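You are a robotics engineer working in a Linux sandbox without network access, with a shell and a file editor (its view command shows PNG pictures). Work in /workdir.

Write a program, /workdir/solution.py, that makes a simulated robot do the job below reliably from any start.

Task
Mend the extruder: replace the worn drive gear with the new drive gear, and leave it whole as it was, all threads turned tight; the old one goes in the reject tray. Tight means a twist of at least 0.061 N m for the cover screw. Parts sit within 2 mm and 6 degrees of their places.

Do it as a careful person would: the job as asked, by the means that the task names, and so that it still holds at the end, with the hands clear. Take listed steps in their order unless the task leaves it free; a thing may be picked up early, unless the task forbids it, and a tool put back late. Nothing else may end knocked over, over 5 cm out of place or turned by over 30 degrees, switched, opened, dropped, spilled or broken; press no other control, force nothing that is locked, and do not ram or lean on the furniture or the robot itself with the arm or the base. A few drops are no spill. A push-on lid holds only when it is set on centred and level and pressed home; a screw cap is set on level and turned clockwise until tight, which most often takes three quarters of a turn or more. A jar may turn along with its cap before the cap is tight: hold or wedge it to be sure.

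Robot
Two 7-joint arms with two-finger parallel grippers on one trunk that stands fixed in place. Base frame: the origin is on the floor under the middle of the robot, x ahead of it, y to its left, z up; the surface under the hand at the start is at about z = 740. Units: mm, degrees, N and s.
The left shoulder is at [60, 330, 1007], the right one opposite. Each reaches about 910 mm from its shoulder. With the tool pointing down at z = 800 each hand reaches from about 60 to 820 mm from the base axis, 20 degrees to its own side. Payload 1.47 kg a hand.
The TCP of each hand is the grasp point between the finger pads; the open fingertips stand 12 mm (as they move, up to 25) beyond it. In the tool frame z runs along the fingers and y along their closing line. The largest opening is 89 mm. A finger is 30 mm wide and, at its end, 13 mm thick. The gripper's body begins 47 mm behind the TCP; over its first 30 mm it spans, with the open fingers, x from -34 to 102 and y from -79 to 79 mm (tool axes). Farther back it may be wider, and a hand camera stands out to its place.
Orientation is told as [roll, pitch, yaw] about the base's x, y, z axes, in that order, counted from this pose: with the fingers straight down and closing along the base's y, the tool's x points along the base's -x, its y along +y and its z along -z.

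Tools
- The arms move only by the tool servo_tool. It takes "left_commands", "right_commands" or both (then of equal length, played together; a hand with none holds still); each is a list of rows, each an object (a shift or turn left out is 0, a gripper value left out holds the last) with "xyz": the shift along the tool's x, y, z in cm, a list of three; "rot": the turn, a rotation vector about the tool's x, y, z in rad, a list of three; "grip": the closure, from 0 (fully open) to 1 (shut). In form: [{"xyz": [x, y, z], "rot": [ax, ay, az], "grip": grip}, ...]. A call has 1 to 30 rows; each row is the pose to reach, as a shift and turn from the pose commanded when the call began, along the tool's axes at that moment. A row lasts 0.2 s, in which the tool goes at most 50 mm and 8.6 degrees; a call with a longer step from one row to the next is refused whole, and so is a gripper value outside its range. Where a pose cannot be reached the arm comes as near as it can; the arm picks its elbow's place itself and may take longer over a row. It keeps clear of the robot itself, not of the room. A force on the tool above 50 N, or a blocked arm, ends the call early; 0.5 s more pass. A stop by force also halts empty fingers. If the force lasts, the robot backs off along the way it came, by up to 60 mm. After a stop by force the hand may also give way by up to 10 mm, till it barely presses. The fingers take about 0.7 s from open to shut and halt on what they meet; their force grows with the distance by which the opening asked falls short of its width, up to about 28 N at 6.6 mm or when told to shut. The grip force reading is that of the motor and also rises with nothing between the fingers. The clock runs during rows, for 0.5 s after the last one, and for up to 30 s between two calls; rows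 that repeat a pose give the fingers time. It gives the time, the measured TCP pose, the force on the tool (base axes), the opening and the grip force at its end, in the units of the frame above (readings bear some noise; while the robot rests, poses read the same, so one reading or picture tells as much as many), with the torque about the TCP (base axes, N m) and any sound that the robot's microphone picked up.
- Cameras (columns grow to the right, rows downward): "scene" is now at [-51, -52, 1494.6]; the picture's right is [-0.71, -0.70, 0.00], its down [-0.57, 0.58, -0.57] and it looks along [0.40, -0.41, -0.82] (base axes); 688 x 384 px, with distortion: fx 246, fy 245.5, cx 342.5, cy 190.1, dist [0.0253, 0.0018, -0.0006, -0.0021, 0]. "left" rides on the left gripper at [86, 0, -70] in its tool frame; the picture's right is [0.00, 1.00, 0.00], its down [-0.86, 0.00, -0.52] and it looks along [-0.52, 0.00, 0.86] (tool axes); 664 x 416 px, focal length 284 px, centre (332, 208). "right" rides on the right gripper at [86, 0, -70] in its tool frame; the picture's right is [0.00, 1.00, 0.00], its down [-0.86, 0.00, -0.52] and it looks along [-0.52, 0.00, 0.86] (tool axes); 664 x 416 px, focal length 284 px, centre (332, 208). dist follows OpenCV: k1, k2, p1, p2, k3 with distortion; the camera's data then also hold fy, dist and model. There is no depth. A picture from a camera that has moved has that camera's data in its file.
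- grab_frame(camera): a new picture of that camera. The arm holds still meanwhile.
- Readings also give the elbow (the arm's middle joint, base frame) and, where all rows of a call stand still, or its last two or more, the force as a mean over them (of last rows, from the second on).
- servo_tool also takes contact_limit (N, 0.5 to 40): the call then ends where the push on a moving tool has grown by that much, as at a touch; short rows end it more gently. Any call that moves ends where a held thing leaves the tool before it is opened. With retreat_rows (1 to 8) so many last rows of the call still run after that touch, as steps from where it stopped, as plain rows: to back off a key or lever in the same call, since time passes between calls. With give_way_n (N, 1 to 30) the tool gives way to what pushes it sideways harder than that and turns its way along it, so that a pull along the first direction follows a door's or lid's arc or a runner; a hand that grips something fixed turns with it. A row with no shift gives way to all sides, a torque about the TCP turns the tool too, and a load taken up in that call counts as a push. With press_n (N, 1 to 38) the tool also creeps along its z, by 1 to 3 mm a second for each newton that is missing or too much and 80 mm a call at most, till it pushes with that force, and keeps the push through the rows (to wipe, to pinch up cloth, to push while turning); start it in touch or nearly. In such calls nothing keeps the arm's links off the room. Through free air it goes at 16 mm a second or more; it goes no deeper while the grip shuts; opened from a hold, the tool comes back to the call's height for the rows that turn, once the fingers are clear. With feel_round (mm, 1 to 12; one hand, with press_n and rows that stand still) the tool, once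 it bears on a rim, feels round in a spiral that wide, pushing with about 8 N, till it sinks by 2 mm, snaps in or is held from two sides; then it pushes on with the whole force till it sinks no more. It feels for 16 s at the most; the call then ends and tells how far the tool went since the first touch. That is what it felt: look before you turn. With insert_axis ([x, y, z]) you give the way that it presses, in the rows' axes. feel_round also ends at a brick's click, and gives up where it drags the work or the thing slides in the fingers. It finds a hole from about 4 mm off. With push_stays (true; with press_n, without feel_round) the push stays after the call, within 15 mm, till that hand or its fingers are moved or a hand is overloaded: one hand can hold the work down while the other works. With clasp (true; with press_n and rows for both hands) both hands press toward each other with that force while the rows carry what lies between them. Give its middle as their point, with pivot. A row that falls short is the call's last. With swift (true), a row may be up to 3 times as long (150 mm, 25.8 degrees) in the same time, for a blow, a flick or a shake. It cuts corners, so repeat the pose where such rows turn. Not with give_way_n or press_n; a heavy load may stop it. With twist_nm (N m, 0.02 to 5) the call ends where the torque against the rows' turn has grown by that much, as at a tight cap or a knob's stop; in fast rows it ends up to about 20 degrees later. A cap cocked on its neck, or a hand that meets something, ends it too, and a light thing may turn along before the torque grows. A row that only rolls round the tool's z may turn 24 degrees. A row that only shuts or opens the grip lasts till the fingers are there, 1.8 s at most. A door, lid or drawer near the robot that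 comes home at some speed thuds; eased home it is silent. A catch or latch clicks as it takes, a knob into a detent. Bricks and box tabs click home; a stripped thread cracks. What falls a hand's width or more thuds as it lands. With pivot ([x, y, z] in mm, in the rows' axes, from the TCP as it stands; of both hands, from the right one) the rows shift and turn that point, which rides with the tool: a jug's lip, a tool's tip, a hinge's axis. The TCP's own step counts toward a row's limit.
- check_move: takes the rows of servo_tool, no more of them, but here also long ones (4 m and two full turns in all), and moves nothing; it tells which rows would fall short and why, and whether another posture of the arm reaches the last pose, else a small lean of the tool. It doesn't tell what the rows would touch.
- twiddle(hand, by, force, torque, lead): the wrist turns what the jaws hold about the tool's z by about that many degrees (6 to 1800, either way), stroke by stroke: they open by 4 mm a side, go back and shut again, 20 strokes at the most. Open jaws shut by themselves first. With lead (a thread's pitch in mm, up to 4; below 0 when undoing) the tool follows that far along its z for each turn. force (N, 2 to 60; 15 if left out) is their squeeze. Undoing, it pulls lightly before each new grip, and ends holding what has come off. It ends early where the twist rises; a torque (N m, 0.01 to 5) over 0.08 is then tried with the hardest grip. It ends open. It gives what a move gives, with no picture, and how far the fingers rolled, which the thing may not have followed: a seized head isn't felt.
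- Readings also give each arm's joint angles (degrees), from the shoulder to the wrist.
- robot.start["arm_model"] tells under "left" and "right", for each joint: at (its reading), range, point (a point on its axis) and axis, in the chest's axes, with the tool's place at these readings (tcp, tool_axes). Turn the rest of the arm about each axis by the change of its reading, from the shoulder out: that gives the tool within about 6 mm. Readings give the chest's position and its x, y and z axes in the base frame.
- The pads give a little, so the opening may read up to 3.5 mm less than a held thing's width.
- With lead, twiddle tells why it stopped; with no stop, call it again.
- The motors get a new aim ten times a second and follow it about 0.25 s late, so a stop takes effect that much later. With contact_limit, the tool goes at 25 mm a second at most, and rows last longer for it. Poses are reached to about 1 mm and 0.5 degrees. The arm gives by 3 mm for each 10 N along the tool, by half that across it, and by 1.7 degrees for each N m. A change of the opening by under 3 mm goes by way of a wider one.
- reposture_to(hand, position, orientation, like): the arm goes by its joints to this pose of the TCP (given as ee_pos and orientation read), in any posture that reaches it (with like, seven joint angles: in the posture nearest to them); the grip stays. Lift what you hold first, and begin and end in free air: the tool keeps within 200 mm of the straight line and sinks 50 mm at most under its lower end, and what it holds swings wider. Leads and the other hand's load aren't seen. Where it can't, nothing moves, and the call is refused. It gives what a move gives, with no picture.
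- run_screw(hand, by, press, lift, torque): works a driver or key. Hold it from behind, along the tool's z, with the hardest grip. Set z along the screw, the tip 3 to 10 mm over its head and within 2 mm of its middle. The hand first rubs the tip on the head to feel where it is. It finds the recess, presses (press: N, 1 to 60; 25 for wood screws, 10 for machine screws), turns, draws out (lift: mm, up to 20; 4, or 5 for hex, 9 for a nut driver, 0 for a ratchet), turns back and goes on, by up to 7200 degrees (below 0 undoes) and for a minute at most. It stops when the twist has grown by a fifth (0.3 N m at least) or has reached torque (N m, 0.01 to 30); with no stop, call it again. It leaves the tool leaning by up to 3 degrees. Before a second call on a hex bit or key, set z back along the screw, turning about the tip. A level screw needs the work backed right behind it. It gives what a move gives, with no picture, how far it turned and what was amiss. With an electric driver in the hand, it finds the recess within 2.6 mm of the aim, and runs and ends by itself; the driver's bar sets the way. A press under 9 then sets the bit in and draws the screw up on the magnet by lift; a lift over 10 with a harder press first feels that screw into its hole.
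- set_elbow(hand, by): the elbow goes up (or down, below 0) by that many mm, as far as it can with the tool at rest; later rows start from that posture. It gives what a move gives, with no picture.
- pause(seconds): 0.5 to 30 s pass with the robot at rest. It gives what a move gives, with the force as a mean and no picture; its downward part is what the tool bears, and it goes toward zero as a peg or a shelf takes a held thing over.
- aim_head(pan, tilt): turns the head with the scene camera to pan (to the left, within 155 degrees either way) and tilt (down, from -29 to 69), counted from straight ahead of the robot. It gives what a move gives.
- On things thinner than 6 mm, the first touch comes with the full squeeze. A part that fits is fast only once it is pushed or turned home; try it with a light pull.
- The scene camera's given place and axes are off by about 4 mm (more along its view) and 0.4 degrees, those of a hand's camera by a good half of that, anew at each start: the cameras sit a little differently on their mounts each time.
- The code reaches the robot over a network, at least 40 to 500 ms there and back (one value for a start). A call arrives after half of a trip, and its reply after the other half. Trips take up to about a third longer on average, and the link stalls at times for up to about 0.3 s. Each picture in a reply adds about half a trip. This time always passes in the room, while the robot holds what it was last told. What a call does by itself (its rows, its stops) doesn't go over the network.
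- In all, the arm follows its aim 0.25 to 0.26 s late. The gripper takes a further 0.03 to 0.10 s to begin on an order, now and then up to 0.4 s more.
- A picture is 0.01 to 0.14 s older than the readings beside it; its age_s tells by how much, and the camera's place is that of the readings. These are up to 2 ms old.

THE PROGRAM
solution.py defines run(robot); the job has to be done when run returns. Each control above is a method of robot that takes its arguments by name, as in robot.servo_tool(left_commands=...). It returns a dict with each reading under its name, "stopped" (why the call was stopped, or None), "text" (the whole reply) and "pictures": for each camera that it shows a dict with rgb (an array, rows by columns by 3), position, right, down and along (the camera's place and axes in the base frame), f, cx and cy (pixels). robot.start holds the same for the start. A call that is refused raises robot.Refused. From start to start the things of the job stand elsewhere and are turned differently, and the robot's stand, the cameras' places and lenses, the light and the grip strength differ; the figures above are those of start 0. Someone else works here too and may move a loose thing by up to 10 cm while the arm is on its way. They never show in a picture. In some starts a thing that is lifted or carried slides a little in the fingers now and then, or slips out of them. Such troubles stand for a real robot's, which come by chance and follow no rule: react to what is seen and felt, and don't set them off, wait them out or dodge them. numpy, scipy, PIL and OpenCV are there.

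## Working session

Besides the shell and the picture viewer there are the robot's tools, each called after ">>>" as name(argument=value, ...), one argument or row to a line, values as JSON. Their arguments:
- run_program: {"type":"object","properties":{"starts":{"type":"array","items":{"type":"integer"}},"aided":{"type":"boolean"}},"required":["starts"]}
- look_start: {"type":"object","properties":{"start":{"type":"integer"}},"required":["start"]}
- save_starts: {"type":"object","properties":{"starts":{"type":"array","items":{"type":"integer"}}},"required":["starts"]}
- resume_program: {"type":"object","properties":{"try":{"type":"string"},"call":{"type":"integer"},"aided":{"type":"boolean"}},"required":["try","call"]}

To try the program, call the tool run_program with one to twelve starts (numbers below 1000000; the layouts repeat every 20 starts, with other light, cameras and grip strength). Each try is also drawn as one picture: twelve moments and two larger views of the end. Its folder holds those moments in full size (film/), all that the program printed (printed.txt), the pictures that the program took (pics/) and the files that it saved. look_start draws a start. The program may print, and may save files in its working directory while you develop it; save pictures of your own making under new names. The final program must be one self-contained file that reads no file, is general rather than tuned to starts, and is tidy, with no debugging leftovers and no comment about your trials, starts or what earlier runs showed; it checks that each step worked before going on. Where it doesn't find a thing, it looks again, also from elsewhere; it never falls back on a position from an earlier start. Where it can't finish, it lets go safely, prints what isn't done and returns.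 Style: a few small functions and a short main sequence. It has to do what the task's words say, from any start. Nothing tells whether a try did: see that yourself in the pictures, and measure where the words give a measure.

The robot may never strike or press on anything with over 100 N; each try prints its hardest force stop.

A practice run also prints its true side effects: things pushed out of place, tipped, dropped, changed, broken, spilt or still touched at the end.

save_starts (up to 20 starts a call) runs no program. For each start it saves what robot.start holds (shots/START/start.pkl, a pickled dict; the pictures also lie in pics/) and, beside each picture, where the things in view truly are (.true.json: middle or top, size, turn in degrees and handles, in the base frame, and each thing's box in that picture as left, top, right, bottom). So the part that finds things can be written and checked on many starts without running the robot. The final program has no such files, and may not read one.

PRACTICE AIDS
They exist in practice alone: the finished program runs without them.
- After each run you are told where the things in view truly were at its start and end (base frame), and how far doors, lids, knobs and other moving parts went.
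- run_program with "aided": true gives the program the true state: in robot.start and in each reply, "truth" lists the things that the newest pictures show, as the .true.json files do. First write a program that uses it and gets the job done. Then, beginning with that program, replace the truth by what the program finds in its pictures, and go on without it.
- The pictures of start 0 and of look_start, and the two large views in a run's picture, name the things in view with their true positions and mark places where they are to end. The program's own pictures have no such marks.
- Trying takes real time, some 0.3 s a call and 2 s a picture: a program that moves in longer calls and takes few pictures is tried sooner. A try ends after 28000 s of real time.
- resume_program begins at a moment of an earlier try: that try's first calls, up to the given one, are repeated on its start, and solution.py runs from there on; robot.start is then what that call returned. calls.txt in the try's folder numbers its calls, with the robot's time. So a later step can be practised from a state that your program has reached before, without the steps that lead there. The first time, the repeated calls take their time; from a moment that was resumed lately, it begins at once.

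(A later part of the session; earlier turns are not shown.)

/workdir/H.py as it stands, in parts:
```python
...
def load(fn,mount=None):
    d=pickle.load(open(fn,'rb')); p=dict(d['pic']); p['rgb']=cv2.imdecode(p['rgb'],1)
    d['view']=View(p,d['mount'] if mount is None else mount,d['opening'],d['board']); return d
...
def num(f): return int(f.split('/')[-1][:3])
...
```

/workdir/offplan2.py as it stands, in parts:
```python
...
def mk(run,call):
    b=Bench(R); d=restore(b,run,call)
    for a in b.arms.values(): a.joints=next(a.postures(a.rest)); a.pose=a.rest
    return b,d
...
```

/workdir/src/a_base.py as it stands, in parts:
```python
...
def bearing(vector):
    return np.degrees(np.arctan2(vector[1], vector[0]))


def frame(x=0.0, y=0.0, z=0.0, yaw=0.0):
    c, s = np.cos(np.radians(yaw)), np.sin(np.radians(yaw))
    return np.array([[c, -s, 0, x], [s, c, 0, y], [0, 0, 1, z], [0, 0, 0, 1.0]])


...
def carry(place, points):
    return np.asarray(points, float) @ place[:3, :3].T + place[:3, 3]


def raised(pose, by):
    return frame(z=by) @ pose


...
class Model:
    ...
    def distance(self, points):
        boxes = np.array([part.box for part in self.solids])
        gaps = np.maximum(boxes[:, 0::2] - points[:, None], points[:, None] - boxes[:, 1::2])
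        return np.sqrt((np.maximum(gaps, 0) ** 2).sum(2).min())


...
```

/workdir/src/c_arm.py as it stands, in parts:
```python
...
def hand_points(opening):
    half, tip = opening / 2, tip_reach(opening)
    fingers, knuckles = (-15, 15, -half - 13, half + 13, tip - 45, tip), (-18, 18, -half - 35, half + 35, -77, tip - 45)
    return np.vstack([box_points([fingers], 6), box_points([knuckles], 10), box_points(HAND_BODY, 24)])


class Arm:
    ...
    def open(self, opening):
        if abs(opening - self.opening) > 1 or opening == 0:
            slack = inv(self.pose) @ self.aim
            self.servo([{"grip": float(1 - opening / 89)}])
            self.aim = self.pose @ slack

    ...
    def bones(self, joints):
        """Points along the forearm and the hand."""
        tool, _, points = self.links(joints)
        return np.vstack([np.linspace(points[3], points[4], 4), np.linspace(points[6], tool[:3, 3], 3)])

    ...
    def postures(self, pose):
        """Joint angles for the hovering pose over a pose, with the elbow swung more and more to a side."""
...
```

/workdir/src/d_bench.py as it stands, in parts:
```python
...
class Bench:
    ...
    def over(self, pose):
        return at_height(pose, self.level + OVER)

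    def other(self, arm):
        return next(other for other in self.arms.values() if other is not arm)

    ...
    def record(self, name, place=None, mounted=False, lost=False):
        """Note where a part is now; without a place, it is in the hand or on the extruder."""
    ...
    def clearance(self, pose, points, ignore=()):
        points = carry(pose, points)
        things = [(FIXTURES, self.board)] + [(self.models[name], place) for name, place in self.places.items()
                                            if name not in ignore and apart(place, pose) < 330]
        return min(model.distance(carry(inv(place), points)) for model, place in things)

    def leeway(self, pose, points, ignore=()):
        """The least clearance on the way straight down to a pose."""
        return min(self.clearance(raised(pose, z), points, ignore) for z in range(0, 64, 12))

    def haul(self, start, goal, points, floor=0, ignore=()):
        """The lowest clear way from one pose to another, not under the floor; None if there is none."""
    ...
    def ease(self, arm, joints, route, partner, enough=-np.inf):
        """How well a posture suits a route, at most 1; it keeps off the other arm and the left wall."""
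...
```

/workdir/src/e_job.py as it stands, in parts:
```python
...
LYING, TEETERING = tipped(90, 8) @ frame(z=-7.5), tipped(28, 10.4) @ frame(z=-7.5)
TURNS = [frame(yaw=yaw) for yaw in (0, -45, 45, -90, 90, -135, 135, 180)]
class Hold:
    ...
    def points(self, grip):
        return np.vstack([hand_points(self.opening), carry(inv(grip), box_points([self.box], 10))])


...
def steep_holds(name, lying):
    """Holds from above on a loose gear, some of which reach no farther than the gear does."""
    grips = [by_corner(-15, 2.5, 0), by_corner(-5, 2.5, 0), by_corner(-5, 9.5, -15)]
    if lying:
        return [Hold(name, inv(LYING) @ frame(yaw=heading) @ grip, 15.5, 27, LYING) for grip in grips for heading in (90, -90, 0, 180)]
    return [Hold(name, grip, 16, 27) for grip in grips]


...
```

>>> run_program(
  starts=[80,81,82,83,84,85,86,87,88,89,90,91],
  aided=true,
)

```text
start 80: the program ran to its end; ended at 732 s after 265 calls; force stops 0; side effects: none; picture: runs/039_start80/film.png
truly, at the start (base frame, mm): extruder middle [323.0, -150.0, 786.0], turned -37.0 degrees; extruder cover middle [324.0, -148.0, 824.0], turned -37.0 degrees; new drive gear middle [447.0, -142.0, 755.0], turned -79.0 degrees; cover screw middle [335.0, -133.0, 823.0], turned -37.0 degrees; reject top [464.0, -318.0, 752.0], turned -91.0 degrees; hex screwdriver middle [324.0, -306.0, 809.0], turned -91.0 degrees; extruder kit board middle [388.0, -117.0, 770.0], turned -91.0 degrees; extruder leaflet middle [713.0, -151.0, 873.0], turned -99.0 degrees; reject tray middle [464.0, -318.0, 759.0], turned -91.0 degrees
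truly, at the end (base frame, mm): extruder middle [324.0, -149.0, 786.0], turned -36.0 degrees; extruder cover middle [325.0, -147.0, 824.0], turned -37.0 degrees; cover screw middle [336.0, -132.0, 823.0], turned -62.0 degrees; worn drive gear middle [464.0, -319.0, 759.0], turned 9.0 degrees; reject top [464.0, -318.0, 752.0], turned -91.0 degrees; extruder kit board middle [388.0, -117.0, 770.0], turned -91.0 degrees; hex screwdriver middle [324.0, -306.0, 809.0], turned -91.0 degrees; reject tray middle [464.0, -318.0, 759.0], turned -91.0 degrees; extruder leaflet middle [713.0, -151.0, 873.0], turned -99.0 degrees
snags 2

start 81: the program ran to its end; ended at 676 s after 209 calls; force stops 0; side effects: none; picture: runs/039_start81/film.png
truly, at the start (base frame, mm): extruder middle [448.0, 126.0, 786.0], turned -104.0 degrees; extruder cover middle [449.0, 125.0, 824.0], turned -104.0 degrees; new drive gear middle [371.0, 27.0, 755.0], turned 11.0 degrees; cover screw middle [468.0, 121.0, 823.0], turned -104.0 degrees; reject top [512.0, -108.0, 752.0], turned -90.0 degrees; hex screwdriver middle [372.0, -98.0, 809.0], turned -90.0 degrees; reject tray middle [512.0, -108.0, 759.0], turned -90.0 degrees; extruder kit board middle [432.0, 92.0, 770.0], turned -90.0 degrees; extruder leaflet middle [742.0, 79.0, 873.0], turned -86.0 degrees
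truly, at the end (base frame, mm): extruder middle [450.0, 126.0, 786.0], turned -104.0 degrees; extruder cover middle [451.0, 125.0, 824.0], turned -104.0 degrees; cover screw middle [470.0, 121.0, 823.0], turned -1.0 degrees; worn drive gear middle [515.0, -108.0, 759.0], turned -104.0 degrees; reject top [511.0, -108.0, 752.0], turned -90.0 degrees; extruder kit board middle [432.0, 92.0, 770.0], turned -90.0 degrees; hex screwdriver middle [372.0, -98.0, 809.0], turned -90.0 degrees; reject tray middle [511.0, -108.0, 759.0], turned -90.0 degrees; extruder leaflet middle [742.0, 79.0, 873.0], turned -86.0 degrees

start 82: the program ran to its end; ended at 672 s after 213 calls; force stops 0; side effects: none; picture: runs/039_start82/film.png
truly, at the start (base frame, mm): extruder middle [437.0, 26.0, 786.0], turned -64.0 degrees; extruder cover middle [439.0, 26.0, 824.0], turned -64.0 degrees; new drive gear middle [253.0, 117.0, 755.0], turned 148.0 degrees; cover screw middle [456.0, 35.0, 823.0], turned -64.0 degrees; reject top [465.0, -171.0, 752.0], turned -91.0 degrees; hex screwdriver middle [325.0, -159.0, 809.0], turned -91.0 degrees; reject tray middle [465.0, -171.0, 759.0], turned -91.0 degrees; extruder kit board middle [387.0, 30.0, 770.0], turned -91.0 degrees; extruder leaflet middle [679.0, 24.0, 873.0], turned -90.0 degrees
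truly, at the end (base frame, mm): extruder middle [438.0, 27.0, 786.0], turned -63.0 degrees; extruder cover middle [439.0, 28.0, 824.0], turned -63.0 degrees; new drive gear middle [438.0, 27.0, 812.0], turned 74.0 degrees; cover screw middle [457.0, 36.0, 823.0], turned -55.0 degrees; worn drive gear middle [468.0, -171.0, 759.0], turned -64.0 degrees; reject top [465.0, -171.0, 752.0], turned -91.0 degrees; extruder kit board middle [387.0, 30.0, 770.0], turned -91.0 degrees; extruder leaflet middle [679.0, 24.0, 873.0], turned -90.0 degrees; hex screwdriver middle [325.0, -159.0, 809.0], turned -91.0 degrees; reject tray middle [465.0, -171.0, 759.0], turned -91.0 degrees

start 83: the program ran to its end; ended at 704 s after 202 calls; force stops 0; side effects: none; picture: runs/039_start83/film.png
truly, at the start (base frame, mm): extruder middle [468.0, -54.0, 786.0], turned -106.0 degrees; extruder cover middle [469.0, -54.0, 824.0], turned -106.0 degrees; new drive gear middle [340.0, -147.0, 755.0], turned 67.0 degrees; cover screw middle [488.0, -60.0, 823.0], turned -106.0 degrees; reject top [507.0, -294.0, 752.0], turned -90.0 degrees; hex screwdriver middle [367.0, -285.0, 809.0], turned -90.0 degrees; reject tray middle [507.0, -294.0, 759.0], turned -90.0 degrees; extruder kit board middle [427.0, -95.0, 770.0], turned -90.0 degrees; extruder leaflet middle [737.0, -24.0, 873.0], turned -97.0 degrees
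truly, at the end (base frame, mm): extruder middle [469.0, -55.0, 786.0], turned -106.0 degrees; extruder cover middle [471.0, -56.0, 824.0], turned -106.0 degrees; new drive gear middle [469.0, -55.0, 812.0], turned 66.0 degrees; cover screw middle [490.0, -60.0, 823.0], turned 29.0 degrees; worn drive gear middle [509.0, -294.0, 759.0], turned -114.0 degrees; reject top [507.0, -294.0, 752.0], turned -90.0 degrees; extruder kit board middle [427.0, -94.0, 770.0], turned -90.0 degrees; extruder leaflet middle [737.0, -24.0, 873.0], turned -97.0 degrees; hex screwdriver middle [367.0, -285.0, 809.0], turned -90.0 degrees; reject tray middle [507.0, -294.0, 759.0], turned -90.0 degrees
snags 1

start 84: the program ran to its end; ended at 697 s after 204 calls; force stops 0; side effects: none; picture: runs/039_start84/film.png
truly, at the start (base frame, mm): extruder middle [462.0, 119.0, 786.0], turned -133.0 degrees; extruder cover middle [463.0, 118.0, 824.0], turned -133.0 degrees; new drive gear middle [337.0, 152.0, 755.0], turned -93.0 degrees; cover screw middle [477.0, 105.0, 823.0], turned -133.0 degrees; reject top [473.0, -112.0, 752.0], turned -93.0 degrees; hex screwdriver middle [333.0, -96.0, 809.0], turned -93.0 degrees; reject tray middle [473.0, -112.0, 759.0], turned -93.0 degrees; extruder kit board middle [402.0, 91.0, 770.0], turned -93.0 degrees
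truly, at the end (base frame, mm): extruder middle [463.0, 116.0, 786.0], turned -135.0 degrees; extruder cover middle [464.0, 115.0, 824.0], turned -135.0 degrees; cover screw middle [478.0, 101.0, 823.0], turned -2.0 degrees; worn drive gear middle [471.0, -113.0, 759.0], turned -134.0 degrees; reject top [473.0, -112.0, 752.0], turned -93.0 degrees; extruder kit board middle [402.0, 91.0, 770.0], turned -93.0 degrees; hex screwdriver middle [334.0, -96.0, 809.0], turned -93.0 degrees; extruder leaflet middle [730.0, 112.0, 873.0], turned -88.0 degrees; reject tray middle [473.0, -112.0, 759.0], turned -93.0 degrees

start 85: the program ran to its end; ended at 642 s after 197 calls; force stops 0; side effects: none; picture: runs/039_start85/film.png
truly, at the start (base frame, mm): extruder middle [415.0, -64.0, 786.0], turned -77.0 degrees; extruder cover middle [417.0, -64.0, 824.0], turned -77.0 degrees; new drive gear middle [322.0, -78.0, 755.0], turned -111.0 degrees; cover screw middle [436.0, -59.0, 823.0], turned -77.0 degrees; reject top [522.0, -232.0, 752.0], turned -89.0 degrees; hex screwdriver middle [382.0, -224.0, 809.0], turned -89.0 degrees; reject tray middle [522.0, -232.0, 759.0], turned -89.0 degrees; extruder kit board middle [440.0, -33.0, 770.0], turned -89.0 degrees; extruder leaflet middle [759.0, -101.0, 873.0], turned -82.0 degrees
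truly, at the end (base frame, mm): extruder middle [416.0, -64.0, 786.0], turned -77.0 degrees; extruder cover middle [418.0, -64.0, 824.0], turned -77.0 degrees; new drive gear middle [416.0, -64.0, 812.0], turned -63.0 degrees; cover screw middle [437.0, -59.0, 823.0], turned 83.0 degrees; worn drive gear middle [525.0, -231.0, 759.0], turned -122.0 degrees; reject top [522.0, -232.0, 752.0], turned -89.0 degrees; extruder kit board middle [440.0, -33.0, 770.0], turned -89.0 degrees; hex screwdriver middle [382.0, -224.0, 809.0], turned -89.0 degrees; reject tray middle [522.0, -232.0, 759.0], turned -89.0 degrees; extruder leaflet middle [759.0, -101.0, 873.0], turned -82.0 degrees

start 86: the program ran to its end; ended at 665 s after 194 calls; force stops 0; side effects: none; picture: runs/039_start86/film.png
truly, at the start (base frame, mm): extruder middle [461.0, 42.0, 787.0], turned -94.0 degrees; extruder cover middle [462.0, 42.0, 825.0], turned -94.0 degrees; new drive gear middle [339.0, 104.0, 755.0], turned -58.0 degrees; cover screw middle [482.0, 40.0, 824.0], turned -94.0 degrees; reject top [469.0, -83.0, 752.0], turned 1.0 degrees; hex screwdriver middle [373.0, -257.0, 809.0], turned -92.0 degrees; reject tray middle [469.0, -83.0, 759.0], turned 1.0 degrees; extruder kit board middle [438.0, -69.0, 770.0], turned -92.0 degrees; extruder leaflet middle [785.0, -86.0, 873.0], turned -77.0 degrees
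truly, at the end (base frame, mm): extruder middle [462.0, 43.0, 787.0], turned -94.0 degrees; extruder cover middle [464.0, 42.0, 825.0], turned -94.0 degrees; cover screw middle [483.0, 40.0, 824.0], turned -64.0 degrees; worn drive gear middle [472.0, -83.0, 759.0], turned -95.0 degrees; reject top [469.0, -83.0, 752.0], turned 1.0 degrees; reject tray middle [469.0, -83.0, 759.0], turned 1.0 degrees; extruder kit board middle [438.0, -69.0, 770.0], turned -92.0 degrees; hex screwdriver middle [373.0, -257.0, 809.0], turned -92.0 degrees; extruder leaflet middle [785.0, -86.0, 873.0], turned -77.0 degrees

start 87: the program ran to its end; ended at 784 s after 239 calls; force stops 0; side effects: none; picture: runs/039_start87/film.png
truly, at the start (base frame, mm): extruder middle [327.0, 82.0, 786.0], turned -94.0 degrees; extruder cover middle [328.0, 82.0, 824.0], turned -94.0 degrees; new drive gear middle [306.0, 369.0, 755.0], turned 15.0 degrees; reject top [455.0, 199.0, 752.0], turned 74.0 degrees; hex screwdriver middle [335.0, -21.0, 809.0], turned -91.0 degrees; extruder kit board middle [399.0, 168.0, 770.0], turned -91.0 degrees; reject tray middle [455.0, 199.0, 759.0], turned 74.0 degrees; extruder leaflet middle [717.0, 169.0, 873.0], turned -99.0 degrees
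truly, at the end (base frame, mm): extruder middle [327.0, 82.0, 786.0], turned -94.0 degrees; extruder cover middle [329.0, 81.0, 824.0], turned -94.0 degrees; cover screw middle [348.0, 80.0, 823.0], turned 18.0 degrees; worn drive gear middle [454.0, 199.0, 759.0], turned -152.0 degrees; reject top [455.0, 199.0, 752.0], turned 74.0 degrees; hex screwdriver middle [335.0, -21.0, 809.0], turned -91.0 degrees; extruder kit board middle [399.0, 168.0, 770.0], turned -91.0 degrees; reject tray middle [455.0, 199.0, 759.0], turned 74.0 degrees; extruder leaflet middle [717.0, 169.0, 873.0], turned -99.0 degrees
snags 1

start 88: the program ran to its end; ended at 871 s after 207 calls; force stops 0; side effects: none; picture: runs/039_start88/film.png
truly, at the start (base frame, mm): extruder middle [601.0, 94.0, 786.0], turned -111.0 degrees; extruder cover middle [602.0, 94.0, 824.0], turned -111.0 degrees; new drive gear middle [385.0, 208.0, 755.0], turned -126.0 degrees; cover screw middle [621.0, 87.0, 823.0], turned -111.0 degrees; reject top [457.0, -19.0, 752.0], turned 155.0 degrees; hex screwdriver middle [482.0, -147.0, 809.0], turned -90.0 degrees; reject tray middle [457.0, -19.0, 759.0], turned 155.0 degrees; extruder kit board middle [543.0, 43.0, 770.0], turned -90.0 degrees
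truly, at the end (base frame, mm): extruder middle [601.0, 94.0, 786.0], turned -111.0 degrees; extruder cover middle [603.0, 94.0, 824.0], turned -111.0 degrees; cover screw middle [621.0, 86.0, 823.0], turned 23.0 degrees; worn drive gear middle [457.0, -18.0, 759.0], turned -111.0 degrees; reject top [457.0, -19.0, 752.0], turned 155.0 degrees; extruder kit board middle [543.0, 43.0, 770.0], turned -90.0 degrees; reject tray middle [457.0, -19.0, 759.0], turned 155.0 degrees; extruder leaflet middle [879.0, -11.0, 873.0], turned -102.0 degrees; hex screwdriver middle [482.0, -147.0, 809.0], turned -90.0 degrees

start 89: the program ran to its end; ended at 3522 s after 746 calls; force stops 0; side effects: none; picture: runs/039_start89/film.png
truly, at the start (base frame, mm): extruder middle [536.0, 47.0, 786.0], turned -72.0 degrees; extruder cover middle [537.0, 48.0, 824.0], turned -72.0 degrees; new drive gear middle [464.0, 336.0, 755.0], turned -10.0 degrees; cover screw middle [556.0, 54.0, 823.0], turned -72.0 degrees; reject top [640.0, -109.0, 752.0], turned -90.0 degrees; hex screwdriver middle [500.0, -99.0, 809.0], turned -90.0 degrees; reject tray middle [640.0, -109.0, 759.0], turned -90.0 degrees; extruder kit board middle [560.0, 91.0, 770.0], turned -90.0 degrees
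truly, at the end (base frame, mm): extruder middle [535.0, 46.0, 786.0], turned -72.0 degrees; extruder cover middle [537.0, 46.0, 824.0], turned -71.0 degrees; cover screw middle [555.0, 53.0, 823.0], turned -65.0 degrees; worn drive gear middle [630.0, -114.0, 760.0], turned 60.0 degrees; reject top [632.0, -111.0, 752.0], turned -94.0 degrees; extruder kit board middle [558.0, 89.0, 770.0], turned -90.0 degrees; hex screwdriver middle [497.0, -101.0, 809.0], turned 170.0 degrees; reject tray middle [632.0, -111.0, 759.0], turned -94.0 degrees; extruder leaflet middle [874.0, 77.0, 873.0], turned -96.0 degrees
snags 15

start 90: the program ran to its end; ended at 706 s after 194 calls; force stops 0; side effects: none; picture: runs/039_start90/film.png
truly, at the start (base frame, mm): extruder middle [490.0, 153.0, 786.0], turned -94.0 degrees; extruder cover middle [491.0, 153.0, 824.0], turned -94.0 degrees; new drive gear middle [503.0, 63.0, 755.0], turned 82.0 degrees; cover screw middle [511.0, 151.0, 823.0], turned -94.0 degrees; reject top [540.0, -89.0, 752.0], turned -90.0 degrees; hex screwdriver middle [400.0, -80.0, 809.0], turned -90.0 degrees; reject tray middle [540.0, -89.0, 759.0], turned -90.0 degrees; extruder kit board middle [458.0, 110.0, 770.0], turned -90.0 degrees; extruder leaflet middle [765.0, 23.0, 873.0], turned -84.0 degrees
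truly, at the end (base frame, mm): extruder middle [491.0, 153.0, 786.0], turned -94.0 degrees; extruder cover middle [492.0, 152.0, 824.0], turned -93.0 degrees; cover screw middle [512.0, 151.0, 823.0], turned 11.0 degrees; worn drive gear middle [539.0, -90.0, 759.0], turned -4.0 degrees; reject top [540.0, -89.0, 752.0], turned -90.0 degrees; extruder kit board middle [458.0, 110.0, 770.0], turned -90.0 degrees; hex screwdriver middle [400.0, -80.0, 809.0], turned -90.0 degrees; reject tray middle [540.0, -89.0, 759.0], turned -90.0 degrees; extruder leaflet middle [765.0, 23.0, 873.0], turned -84.0 degrees

start 91: the program ran to its end; ended at 723 s after 250 calls; force stops 0; side effects: none; picture: runs/039_start91/film.png
truly, at the start (base frame, mm): extruder middle [503.0, 29.0, 786.0], turned -39.0 degrees; extruder cover middle [504.0, 31.0, 824.0], turned -39.0 degrees; new drive gear middle [400.0, 52.0, 755.0], turned 56.0 degrees; cover screw middle [516.0, 46.0, 823.0], turned -39.0 degrees; reject top [533.0, -180.0, 752.0], turned -91.0 degrees; hex screwdriver middle [393.0, -168.0, 809.0], turned -91.0 degrees; reject tray middle [533.0, -180.0, 759.0], turned -91.0 degrees; extruder kit board middle [456.0, 21.0, 770.0], turned -91.0 degrees; extruder leaflet middle [769.0, 69.0, 873.0], turned -95.0 degrees
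truly, at the end (base frame, mm): extruder middle [503.0, 30.0, 786.0], turned -39.0 degrees; extruder cover middle [504.0, 31.0, 824.0], turned -39.0 degrees; cover screw middle [516.0, 46.0, 823.0], turned 108.0 degrees; worn drive gear middle [533.0, -181.0, 759.0], turned -84.0 degrees; reject top [532.0, -181.0, 752.0], turned -91.0 degrees; extruder kit board middle [456.0, 21.0, 770.0], turned -91.0 degrees; hex screwdriver middle [393.0, -168.0, 809.0], turned -91.0 degrees; extruder leaflet middle [769.0, 69.0, 873.0], turned -95.0 degrees; reject tray middle [532.0, -181.0, 759.0], turned -91.0 degrees
snags 1
```

```bash
cd /workdir; grep -E "=====|FAULT|SNAG|SEEK|drag|examine|pick_up|heard [a-z]|force|lower" runs/039_start89/log.txt | sed 's/   */ /g; s/\.0,/,/g; s/\.0\]/]/g; s/ ([0-9.]*)$//; s/rolled None //; s/stopped in row//' | cut -c1-150 | sed -n '5,75p'
```

```text
271s #62 lower -> 0.10
276s #67 ===== scrap_worn_gear
297s #79 > servo_tool {'contact_limit': 8} right [528, 44.9, 845.7] F [-0.7, -0.1, -1.5] w 16.10 heard pop el -263 
299s #80 pick_up worn gear -> None [-0. -8.7 33.1 90. 45. ] 0.60
303s #83 SNAG the worn gear is not between the fingers
304s #84 SNAG the right arm was stopped:  2 (right hand): the held thing left the tool; the commanded pose is now the measured one
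392s #103 examine worn gear -> ([519.3 -39. 756.6 -73.8 -87.2] 0.45) T[517, -32, 756]13.0/90
505s #119 examine worn gear -> ([519.6 -39.8 756.1 -76.8 -84.7] 0.43) T[517, -32, 756]13.0/90
505s #119 SNAG no arm has a clear way there
566s #134 drag_out worn gear -> None
651s #150 examine worn gear -> ([518.4 -40.5 755.7 100.7 89.6] 0.45) T[517, -34, 756]12.0/90
769s #166 examine worn gear -> ([517.9 -40.9 756.3 101.1 86.4] 0.43) T[517, -34, 756]12.0/90
769s #166 SNAG no arm has a clear way there
829s #181 drag_out worn gear -> None
911s #197 examine worn gear -> ([518.3 -40.6 754.8 101.6 88.8] 0.49) T[517, -34, 756]12.0/90
1021s #213 examine worn gear -> ([518.4 -40.3 755.6 101.3 88.5] 0.47) T[517, -34, 756]12.0/90
1021s #213 SNAG no arm has a clear way there
1079s #225 drag_out worn gear -> None
1159s #241 examine worn gear -> ([530.4 -38.6 755.9 85. 88.8] 0.47) T[531, -31, 756]-180.0/90
1272s #257 examine worn gear -> ([530.3 -38.6 756.1 85.2 87.5] 0.49) T[531, -31, 756]-180.0/90
1272s #257 SNAG no arm has a clear way there
1334s #272 drag_out worn gear -> None
1417s #288 examine worn gear -> ([531. -38.9 755.2 96.9 85.8] 0.47) T[531, -32, 756]-179.0/90
1528s #304 examine worn gear -> ([530.8 -38.7 755.6 96.4 87.3] 0.48) T[531, -32, 756]-179.0/90
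1528s #304 SNAG no arm has a clear way there
1592s #319 drag_out worn gear -> None
1592s #319 SNAG the worn gear does not stay in the tray
1674s #335 examine worn gear -> ([527.6 -41.1 756.3 266.8 -86.2] 0.43) T[528, -33, 756]177.0/90
1789s #351 examine worn gear -> ([527.8 -40.7 755.7 265.6 -89.4] 0.46) T[528, -33, 756]177.0/90
1789s #351 SNAG no arm has a clear way there
1847s #363 drag_out worn gear -> None
1931s #379 examine worn gear -> ([527.8 -41.6 754.1 81.8 89.7] 0.40) T[529, -34, 756]174.0/90
2048s #395 examine worn gear -> ([529. -41.8 756.8 268. -83.7] 0.43) T[529, -34, 756]174.0/90
2048s #395 SNAG no arm has a clear way there
2106s #407 drag_out worn gear -> None
2191s #423 examine worn gear -> ([532.7 -41.9 755.6 76.5 84.3] 0.47) T[535, -35, 756]161.0/90
2305s #439 examine worn gear -> ([532.7 -41.8 755.1 76.8 85.9] 0.47) T[535, -35, 756]161.0/90
2305s #439 SNAG no arm has a clear way there
2368s #454 drag_out worn gear -> None
2450s #470 examine worn gear -> ([540.3 -44.8 757. 59.4 86.6] 0.43) T[544, -39, 756]149.0/90
2567s #486 examine worn gear -> ([539.6 -45.2 756.6 238.8 -88.2] 0.44) T[544, -39, 756]149.0/90
2567s #486 SNAG no arm has a clear way there
2626s #499 drag_out worn gear -> None
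2714s #515 examine worn gear -> ([547.5 -49.4 755.6 56.3 88.2] 0.43) T[552, -44, 756]141.0/90
2831s #531 examine worn gear -> ([547.3 -49.5 755.7 56.9 85.4] 0.47) T[552, -44, 756]141.0/90
2888s #543 pick_up worn gear -> None [-22.7 -16.1 7.5 -45. 30. ] 0.20
2897s #548 lower -> 0.14
2902s #552 SNAG the worn gear does not stay in the tray
2978s #568 examine worn gear -> ([ 636. -117.2 759.5 -29.3 -89.8] 0.46) T[630, -114, 760]60.0/90
3086s #584 examine worn gear -> ([ 635.8 -116.7 760.5 155.5 88.4] 0.45) T[630, -114, 760]60.0/90
3086s #584 ===== mount_new_gear
3175s #616 pick_up new gear -> None [-0. -9.2 32.9 90. 45. ] 0.10
3182s #620 SNAG the new gear is not between the fingers
3183s #621 SNAG the left arm was stopped:  1 (left hand): the held thing left the tool; the commanded pose is now the measured one
3200s #631 examine new gear -> ([430.8 38. 755. 197. -89.1] 0.60) T[437, 39, 756]-71.0/90
3230s #644 pick_up new gear -> None [-21.8 0. -5.1 180. 45. ] 0.50
3239s #648 lower -> -0.78
3268s #668 pick_up new gear -> None [-0. -9.3 34.3 90. 38. ] 0.00
3290s #683 > servo_tool {'press_n': 7} left [524.7, 42.6, 838.2] F [-2.9, 1.1, 5.5] w 16.00 heard snap el 196 
3296s #687 ===== refit_cover
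3318s #702 pick_up cover -> None [ 0. 6.4 25.6 90. 0. ] 0.90
3338s #717 ===== tighten_screw
3522s #746 ===== let_go
```

View /workdir/runs/039_start89/film.png

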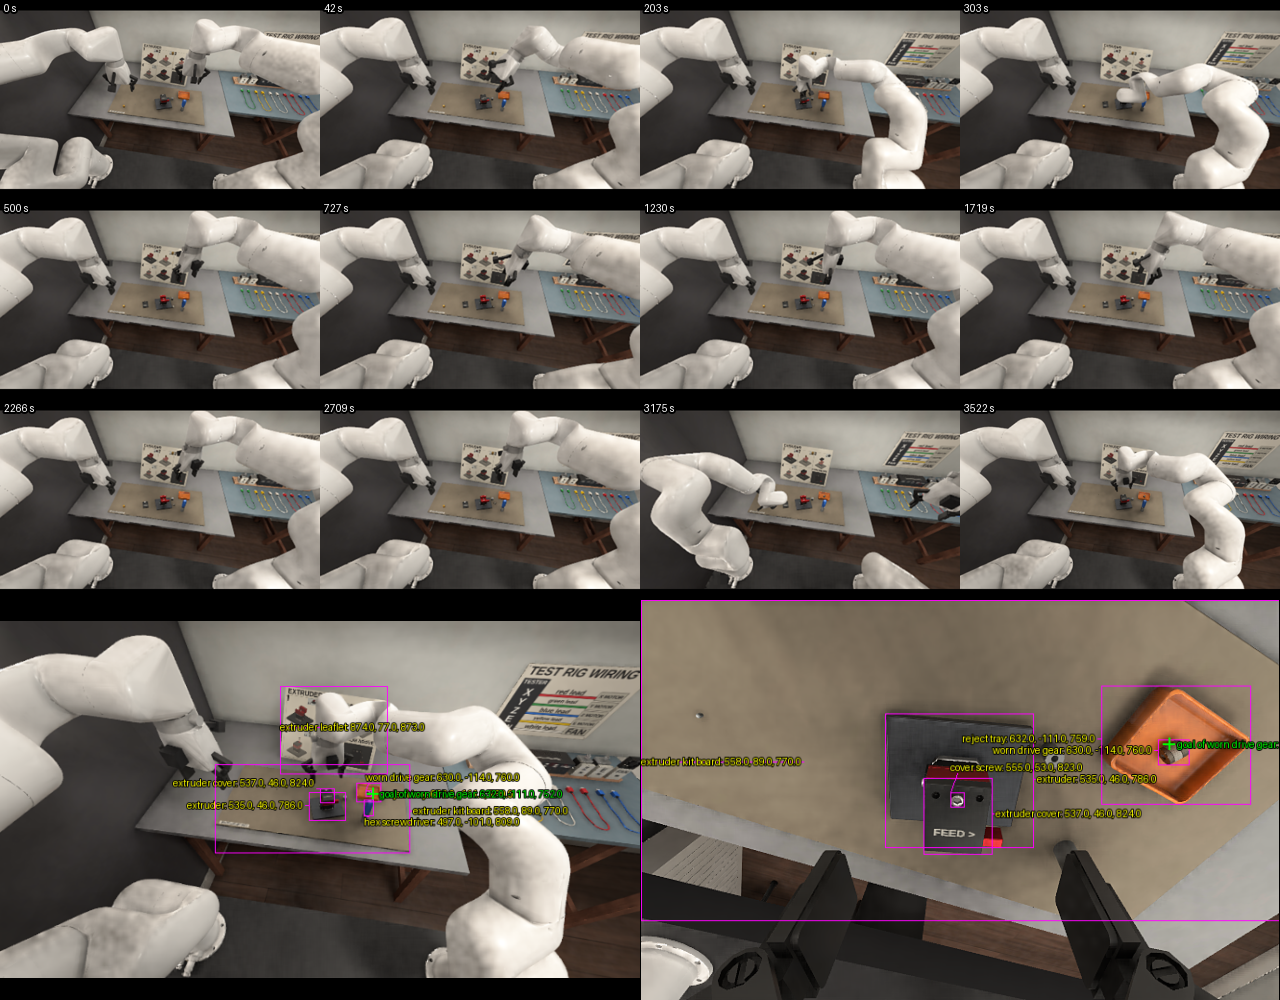

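```bash
cd /workdir && W=150 ./L 039_start89 "scrap_worn" 400 | grep -v "examine\|retrieve" | grep -B3 "drag_out" | head -36 | cut -c1-150; cat > x2.py <<'E'
from H import *
last=None
for f in sorted(glob.glob('runs/039_start89/*.pkl')):
    t=pickle.load(open(f,'rb'))['truth']
    s=[(t[k]['centre'][:2],t[k]['yaw']) for k in ('hex screwdriver','extruder kit board','reject tray','extruder') if k in t]
    if s!=last: print(num(f),s); last=s
E
python x2.py | head -30
```

```text
557s #130 > {'cl': 2} right [514.3, -21.6, 787.8] F [1.1, 0.1, 0.3] w 0.10 el -244 15 (right hand): touch
557s #130 feel -> 3.03 [514.2 -21.1 784.9 108. -0. ] [514.1 -21.2 787.9 107.9 0.1]
561s #131 > {'press_n': 3} right [523.3, -47.8, 787.6] F [-0.1, 1.5, 2.4] w 0.10 el -254 
566s #134 drag_out worn gear -> None
--
820s #177 > {'cl': 2} right [533.4, -30.4, 808.1] F [-0.6, -0.2, 0.5] w 0.00 el -236 2 (right hand): touch
820s #177 feel -> 23.16 [533.2 -30.3 784.9 18. -0. ] [533.1 -30. 808. 18. -0.3]
824s #178 > {'press_n': 3} right [559, -42.8, 787.5] F [1, 0.5, 0.3] w 0.00 el -233 
829s #181 drag_out worn gear -> None
--
1070s #221 > {'cl': 2} right [524.6, -25.8, 787.7] F [-0.5, 0.2, -0.5] w 0.00 el -229 15 (right hand): touch
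1070s #221 feel -> 2.76 [523.9 -25.4 784.9 63. -0. ] [524.3 -25.4 787.6 63.1 0.1]
1074s #222 > {'press_n': 3} right [549, -38.4, 784.2] F [-0.3, 0.1, -0.7] w 0.00 el -230 
1079s #225 drag_out worn gear -> None
--
1324s #268 > {'cl': 2} right [527.7, -25, 787.9] F [0.9, 0, 1.2] w 0.00 el -228 15 (right hand): touch
1324s #268 feel -> 3.03 [528.1 -24.4 784.9 108. -0. ] [527.4 -24.5 787.9 108.1 -0.1]
1329s #269 > {'press_n': 3} right [536.4, -50.9, 788.8] F [-0.1, 1.4, 5.2] w 0.00 el -236 
1334s #272 drag_out worn gear -> None
--
1582s #315 > {'cl': 2} right [540.9, -38.2, 787.6] F [-0.5, -1, 0.8] w 0.00 el -230 15 (right hand): touch
1582s #315 feel -> 2.75 [540.3 -38.6 784.9 -27. -0. ] [540.5 -37.8 787.6 -27.2 -0. ]
1587s #316 > {'press_n': 3} right [551.1, -58.2, 785.8] F [6, 9.1, 2.1] w 0.00 el -234 
1592s #319 drag_out worn gear -> None
--
1838s #359 > {'cl': 2} right [536.4, -22.2, 787.8] F [-0.2, -1.4, 0.8] w 0.00 el -224 15 (right hand): touch
1838s #359 feel -> 2.89 [536.1 -22.7 784.9 63. 0. ] [536.1 -21.8 787.8 63.1 -0.1]
1842s #360 > {'press_n': 3} right [544.5, -48.9, 780.7] F [0.8, -0.4, -1.1] w 0.00 el -231 
1847s #363 drag_out worn gear -> None
--
2097s #403 > {'cl': 2} right [539.9, -35.5, 791.8] F [0.4, -1.1, -0.3] w 0.20 el -230 11 (right hand): touch
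2097s #403 feel -> 6.83 [539.7 -34.1 784.9 18. 0. ] [539.5 -35.1 791.7 18.3 -0. ]
2102s #404 > {'press_n': 3} right [549, -61.4, 782.3] F [-0.9, 0.9, 2.9] w 0.20 el -240 
2106s #407 drag_out worn gear -> None
--
2358s #450 > {'cl': 2} right [545.2, -34.4, 787.8] F [0.3, -0.1, -0.1] w 0.00 el -243 15 (right hand): touch
4 [([500.0, -99.0], -90.0), ([560.0, 91.0], -90.0), ([640.0, -109.0], -90.0), ([536.0, 47.0], -72.0)]
138 [([499.0, -99.0], -90.0), ([560.0, 91.0], -90.0), ([640.0, -109.0], -90.0), ([536.0, 47.0], -72.0)]
276 [([500.0, -99.0], -102.0), ([560.0, 91.0], -90.0), ([640.0, -109.0], -90.0), ([536.0, 47.0], -72.0)]
323 [([496.0, -100.0], 172.0), ([558.0, 89.0], -90.0), ([637.0, -111.0], -90.0), ([534.0, 46.0], -72.0)]
411 [([497.0, -101.0], 170.0), ([558.0, 89.0], -90.0), ([637.0, -111.0], -90.0), ([534.0, 46.0], -72.0)]
556 [([497.0, -101.0], 170.0), ([558.0, 89.0], -90.0), ([632.0, -111.0], -94.0), ([534.0, 46.0], -72.0)]
```

```bash
cd /workdir && cat w2.py; cat restore.py res.py; head -20 offplan2.py
```

```text
exec(open('offplan2.py').read().split("if __name__")[0])
b,d=mk('033_start61',137); restore(b,'035_start61',48); b.record('new gear',frame(385,68,b.level,43)@LYING,lost=True)
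print(list(b.places)); sp=bare_spots(b,"new gear",b.places['new gear'],0); print([s[:2,3] for s in sp])
for H in (righting_holds('new gear'),steep_holds('new gear',True)):
    print([(round(float(b.clearance(b.places['new gear']@h.grip,hand_points(27),['new gear'])),1),round(float(carry(b.places['new gear']@h.grip,hand_points(27))[:,2].min()-b.level),1)) for h in H])
    try: set_aside(b,H)
    except Done as e: print(e)
g=carry(b.board,board_grid(12,20)); im=np.zeros((*(len(np.arange(20-h,h-20,12)) for h in BOARD_HALF[::-1]),3),np.uint8).reshape(-1,3)
for k,p in enumerate(g):
    pts=carry(frame(*p),BARE.spots); v=next((v for v in reversed(b.views) if v.sample(v.free,pts).all()),None)
    im[k]=(0,0,0) if v is None else (255*(np.mean(v.sample(v.colours,pts)==TAN)>0.998),255*v.sample(v.smooth,pts).all(),100+155*(b.clearance(frame(*p),BARE.edges)>20))
im=im.reshape(-1,len(np.arange(-140,140,12)),3)
print('\n'.join(''.join(' ' if not p[2] else '#' if p[2]<200 else 'c' if not p[0] else 's' if not p[1] else '.' for p in r) for r in im.transpose(1,0,2)))
def restore(bench, run, call):
    import glob
    for f in sorted(glob.glob(f'/workdir/runs/{run}/*.pkl')):
        if int(f.split('/')[-1][:3]) > call: break
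        d = pickle.load(open(f, 'rb')); p = dict(d['pic']); p['rgb'] = cv2.imdecode(p['rgb'], 1)
        bench.views.append(View(p, d['mount'], d['opening'], d['board'])); bench.views[-1].thin()
        arm = bench.arm = bench.arms[d['side']]; arm.mount = d['mount']; arm.calibrated = not np.allclose(arm.mount, np.eye(4))
    bench.board, bench.places, bench.mounted, bench.lettering, bench.lost = d['board'], d['places'], d['mounted'], d['lettering'], set()
    bench.models["extruder"] = CLOSED if "cover" in bench.mounted else OPENED
    return d


# ---- practice: carry on from an earlier try
def run(robot):
    src, call, name = open("/workdir/resume.txt").read().split(None, 2); name = name.strip()
    exec(open("/workdir/restore.py").read(), globals())
    spy = _Spy(robot); spy.start = dict(pickle.load(open("/workdir/shots/0/start.pkl", "rb")), **robot.start)
    bench = Bench(spy); restore(bench, src, int(call)); bench.lost = {name}
    for arm in bench.arms.values(): arm.picture()
    try: print(attempt(bench, {"new gear": mount_new_gear, "worn gear": scrap_worn_gear, "cover": lift_cover}[name], tries=4))
    except Exception: log(traceback.format_exc()); print("CRASH", traceback.format_exc()[-300:])
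exec(open('H.py').read()); exec(open('restore.py').read())
class R: start=pickle.load(open('shots/0/start.pkl','rb')); Refused=KeyError
class Done(Exception): pass
def mk(run,call):
    b=Bench(R); d=restore(b,run,call)
    for a in b.arms.values(): a.joints=next(a.postures(a.rest)); a.pose=a.rest
    return b,d
def begin(self,plans,route_of):
    t=time.time(); n=[0]
    def gen():
        for arm in self.arms.values():
            for plan in plans:
                r=route_of(arm,plan)
                if r: n[0]+=1; yield arm,plan,r
    try: arm,plan,route,j=self.easiest(gen())
    except Snag: raise Done(f'NONE plans {len(plans)} routes {n[0]} {time.time()-t:.0f}s')
    o=self.other(arm); raise Done(f'{arm.side} plans {len(plans)} routes {n[0]} ease {self.ease(arm,j,route,o.bones(o.joints)):.2f} lean {np.degrees(np.arcsin(route[1][2,0])):.0f} {time.time()-t:.0f}s')
Bench.begin=begin
if __name__=='__main__':
  for run,call in (('033_start64',239),('033_start60',169),('033_start63',330)):
```

```bash
cd /workdir && cat > x3.py <<'E'
exec(open('offplan2.py').read().split("if __name__")[0])
b,d=mk('039_start89',119); name='worn gear'
b.record(name,frame(517,-32,b.level,-76.8)@LYING,lost=True)
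print({k:v[:3,3] for k,v in b.places.items()})
H=steep_holds(name,True)
square = frame(z=4, yaw=bearing((inv(b.places["tray"]) @ b.places["extruder"])[:, 0]))
for h in H:
    start=b.places[name]@h.grip; pts=hand_points(27)
    per={k:round(float(min(b.models[k].distance(carry(inv(p)@raised(start,z),pts)) for z in range(0,64,12))),1) for k,p in b.places.items() if k in('extruder','driver')}
    out=''
    for t in TURNS:
        goal=b.places['tray']@square@t@h.stance@h.grip; P=h.points(h.grip)
        c=min(b.clearance(raised(goal, z), P, [name, 'tray']) for z in (0, 20)); w=b.haul(start,goal,P,ignore=[name])
        if c<5: out+=' c'; continue
        if not w: out+=' h'; continue
        route=[b.over(start),start]+w+[goal]
        out+=' '+'/'.join(f"{max(b.ease(a,j,route,b.other(a).bones(b.other(a).joints)) for j in a.postures(route[0])):.1f}" for a in b.arms.values())
    print(round(bearing(start[:,0])),round(float(b.leeway(start,pts,[name])),1),per,out)
E
time python x3.py
```

```text
{'extruder': array([535.6,  48.2, 748.4]), 'tray': array([ 635.5, -107. ,  748.4]), 'driver': array([496. , -98.3, 748.4]), 'new gear': array([460.8, 338.1, 748.4]), 'cover': array([505.2, 181. , 748.4]), 'worn gear': array([515.3, -24.7, 756.4])}
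13 0.0 {'extruder': 0.0, 'driver': 0.0}  1.0/-0.6 1.0/-0.6 1.0/-0.6 1.0/-0.6 1.0/-0.6 1.0/-0.7 1.0/-0.8 0.9/-0.7
-167 0.0 {'extruder': 0.0, 'driver': 0.0}  0.7/-0.6 1.0/-0.9 -1.5/-0.6 1.0/-2.2 -1.5/-0.6 1.0/-5.0 -1.5/-0.7 1.0/-7.8
-77 0.0 {'extruder': 0.0, 'driver': 0.0}  1.0/-0.6 1.0/-0.6 1.0/-0.6 0.8/-0.6 1.0/-0.6 -1.9/-0.7 1.0/-0.7 -4.6/-2.2
103 0.0 {'extruder': 0.0, 'driver': 9.8}  1.0/-0.6 1.0/-0.6 1.0/-0.8 1.0/-0.6 1.0/-3.7 1.0/-0.7 -1.5/-6.3 1.0/-0.7
13 0.0 {'extruder': 0.0, 'driver': 0.0}  1.0/-2.4 1.0/-2.3 1.0/-0.5 1.0/-1.1 1.0/-0.1 1.0/-1.5 1.0/-0.5 1.0/-0.2
-167 0.0 {'extruder': 0.0, 'driver': 0.0}  0.7/-0.3 1.0/-0.0 -1.5/-0.9 1.0/-2.0 -1.5/-1.1 1.0/-4.9 -1.5/-2.1 1.0/-8.3
-77 0.0 {'extruder': 5.3, 'driver': 0.0}  1.0/-1.8 1.0/-0.9 1.0/-3.1 0.8/-0.2 1.0/-1.6 -2.0/-0.1 1.0/-0.5 -4.6/-1.9
103 0.0 {'extruder': 0.0, 'driver': 19.6}  1.0/-0.1 1.0/-0.5 1.0/-0.5 1.0/-1.2 1.0/-3.4 1.0/-1.9 -1.5/-6.5 1.0/-2.2
13 0.0 {'extruder': 0.0, 'driver': 16.7}  c c 1.0/-0.1 1.0/-7.7 1.0/1.0 1.0/-2.2 1.0/0.3 1.0/0.2
-167 0.0 {'extruder': 0.0, 'driver': 0.0}  0.9/0.9 1.0/1.0 -2.2/-1.4 1.0/-1.6 -2.2/-1.9 1.0/-5.1 c c
-77 0.0 {'extruder': 5.4, 'driver': 0.0}  1.0/-3.6 1.0/-3.6 c 1.0/0.9 c -2.1/1.0 1.0/-0.4 -5.1/-1.4
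103 0.0 {'extruder': 0.0, 'driver': 38.8}  1.0/1.0 1.0/-0.1 1.0/0.2 c 1.0/-3.2 c -1.5/-7.1 1.0/-4.7
real	1m24.114s
user	1m16.725s
sys	0m0.489s
```

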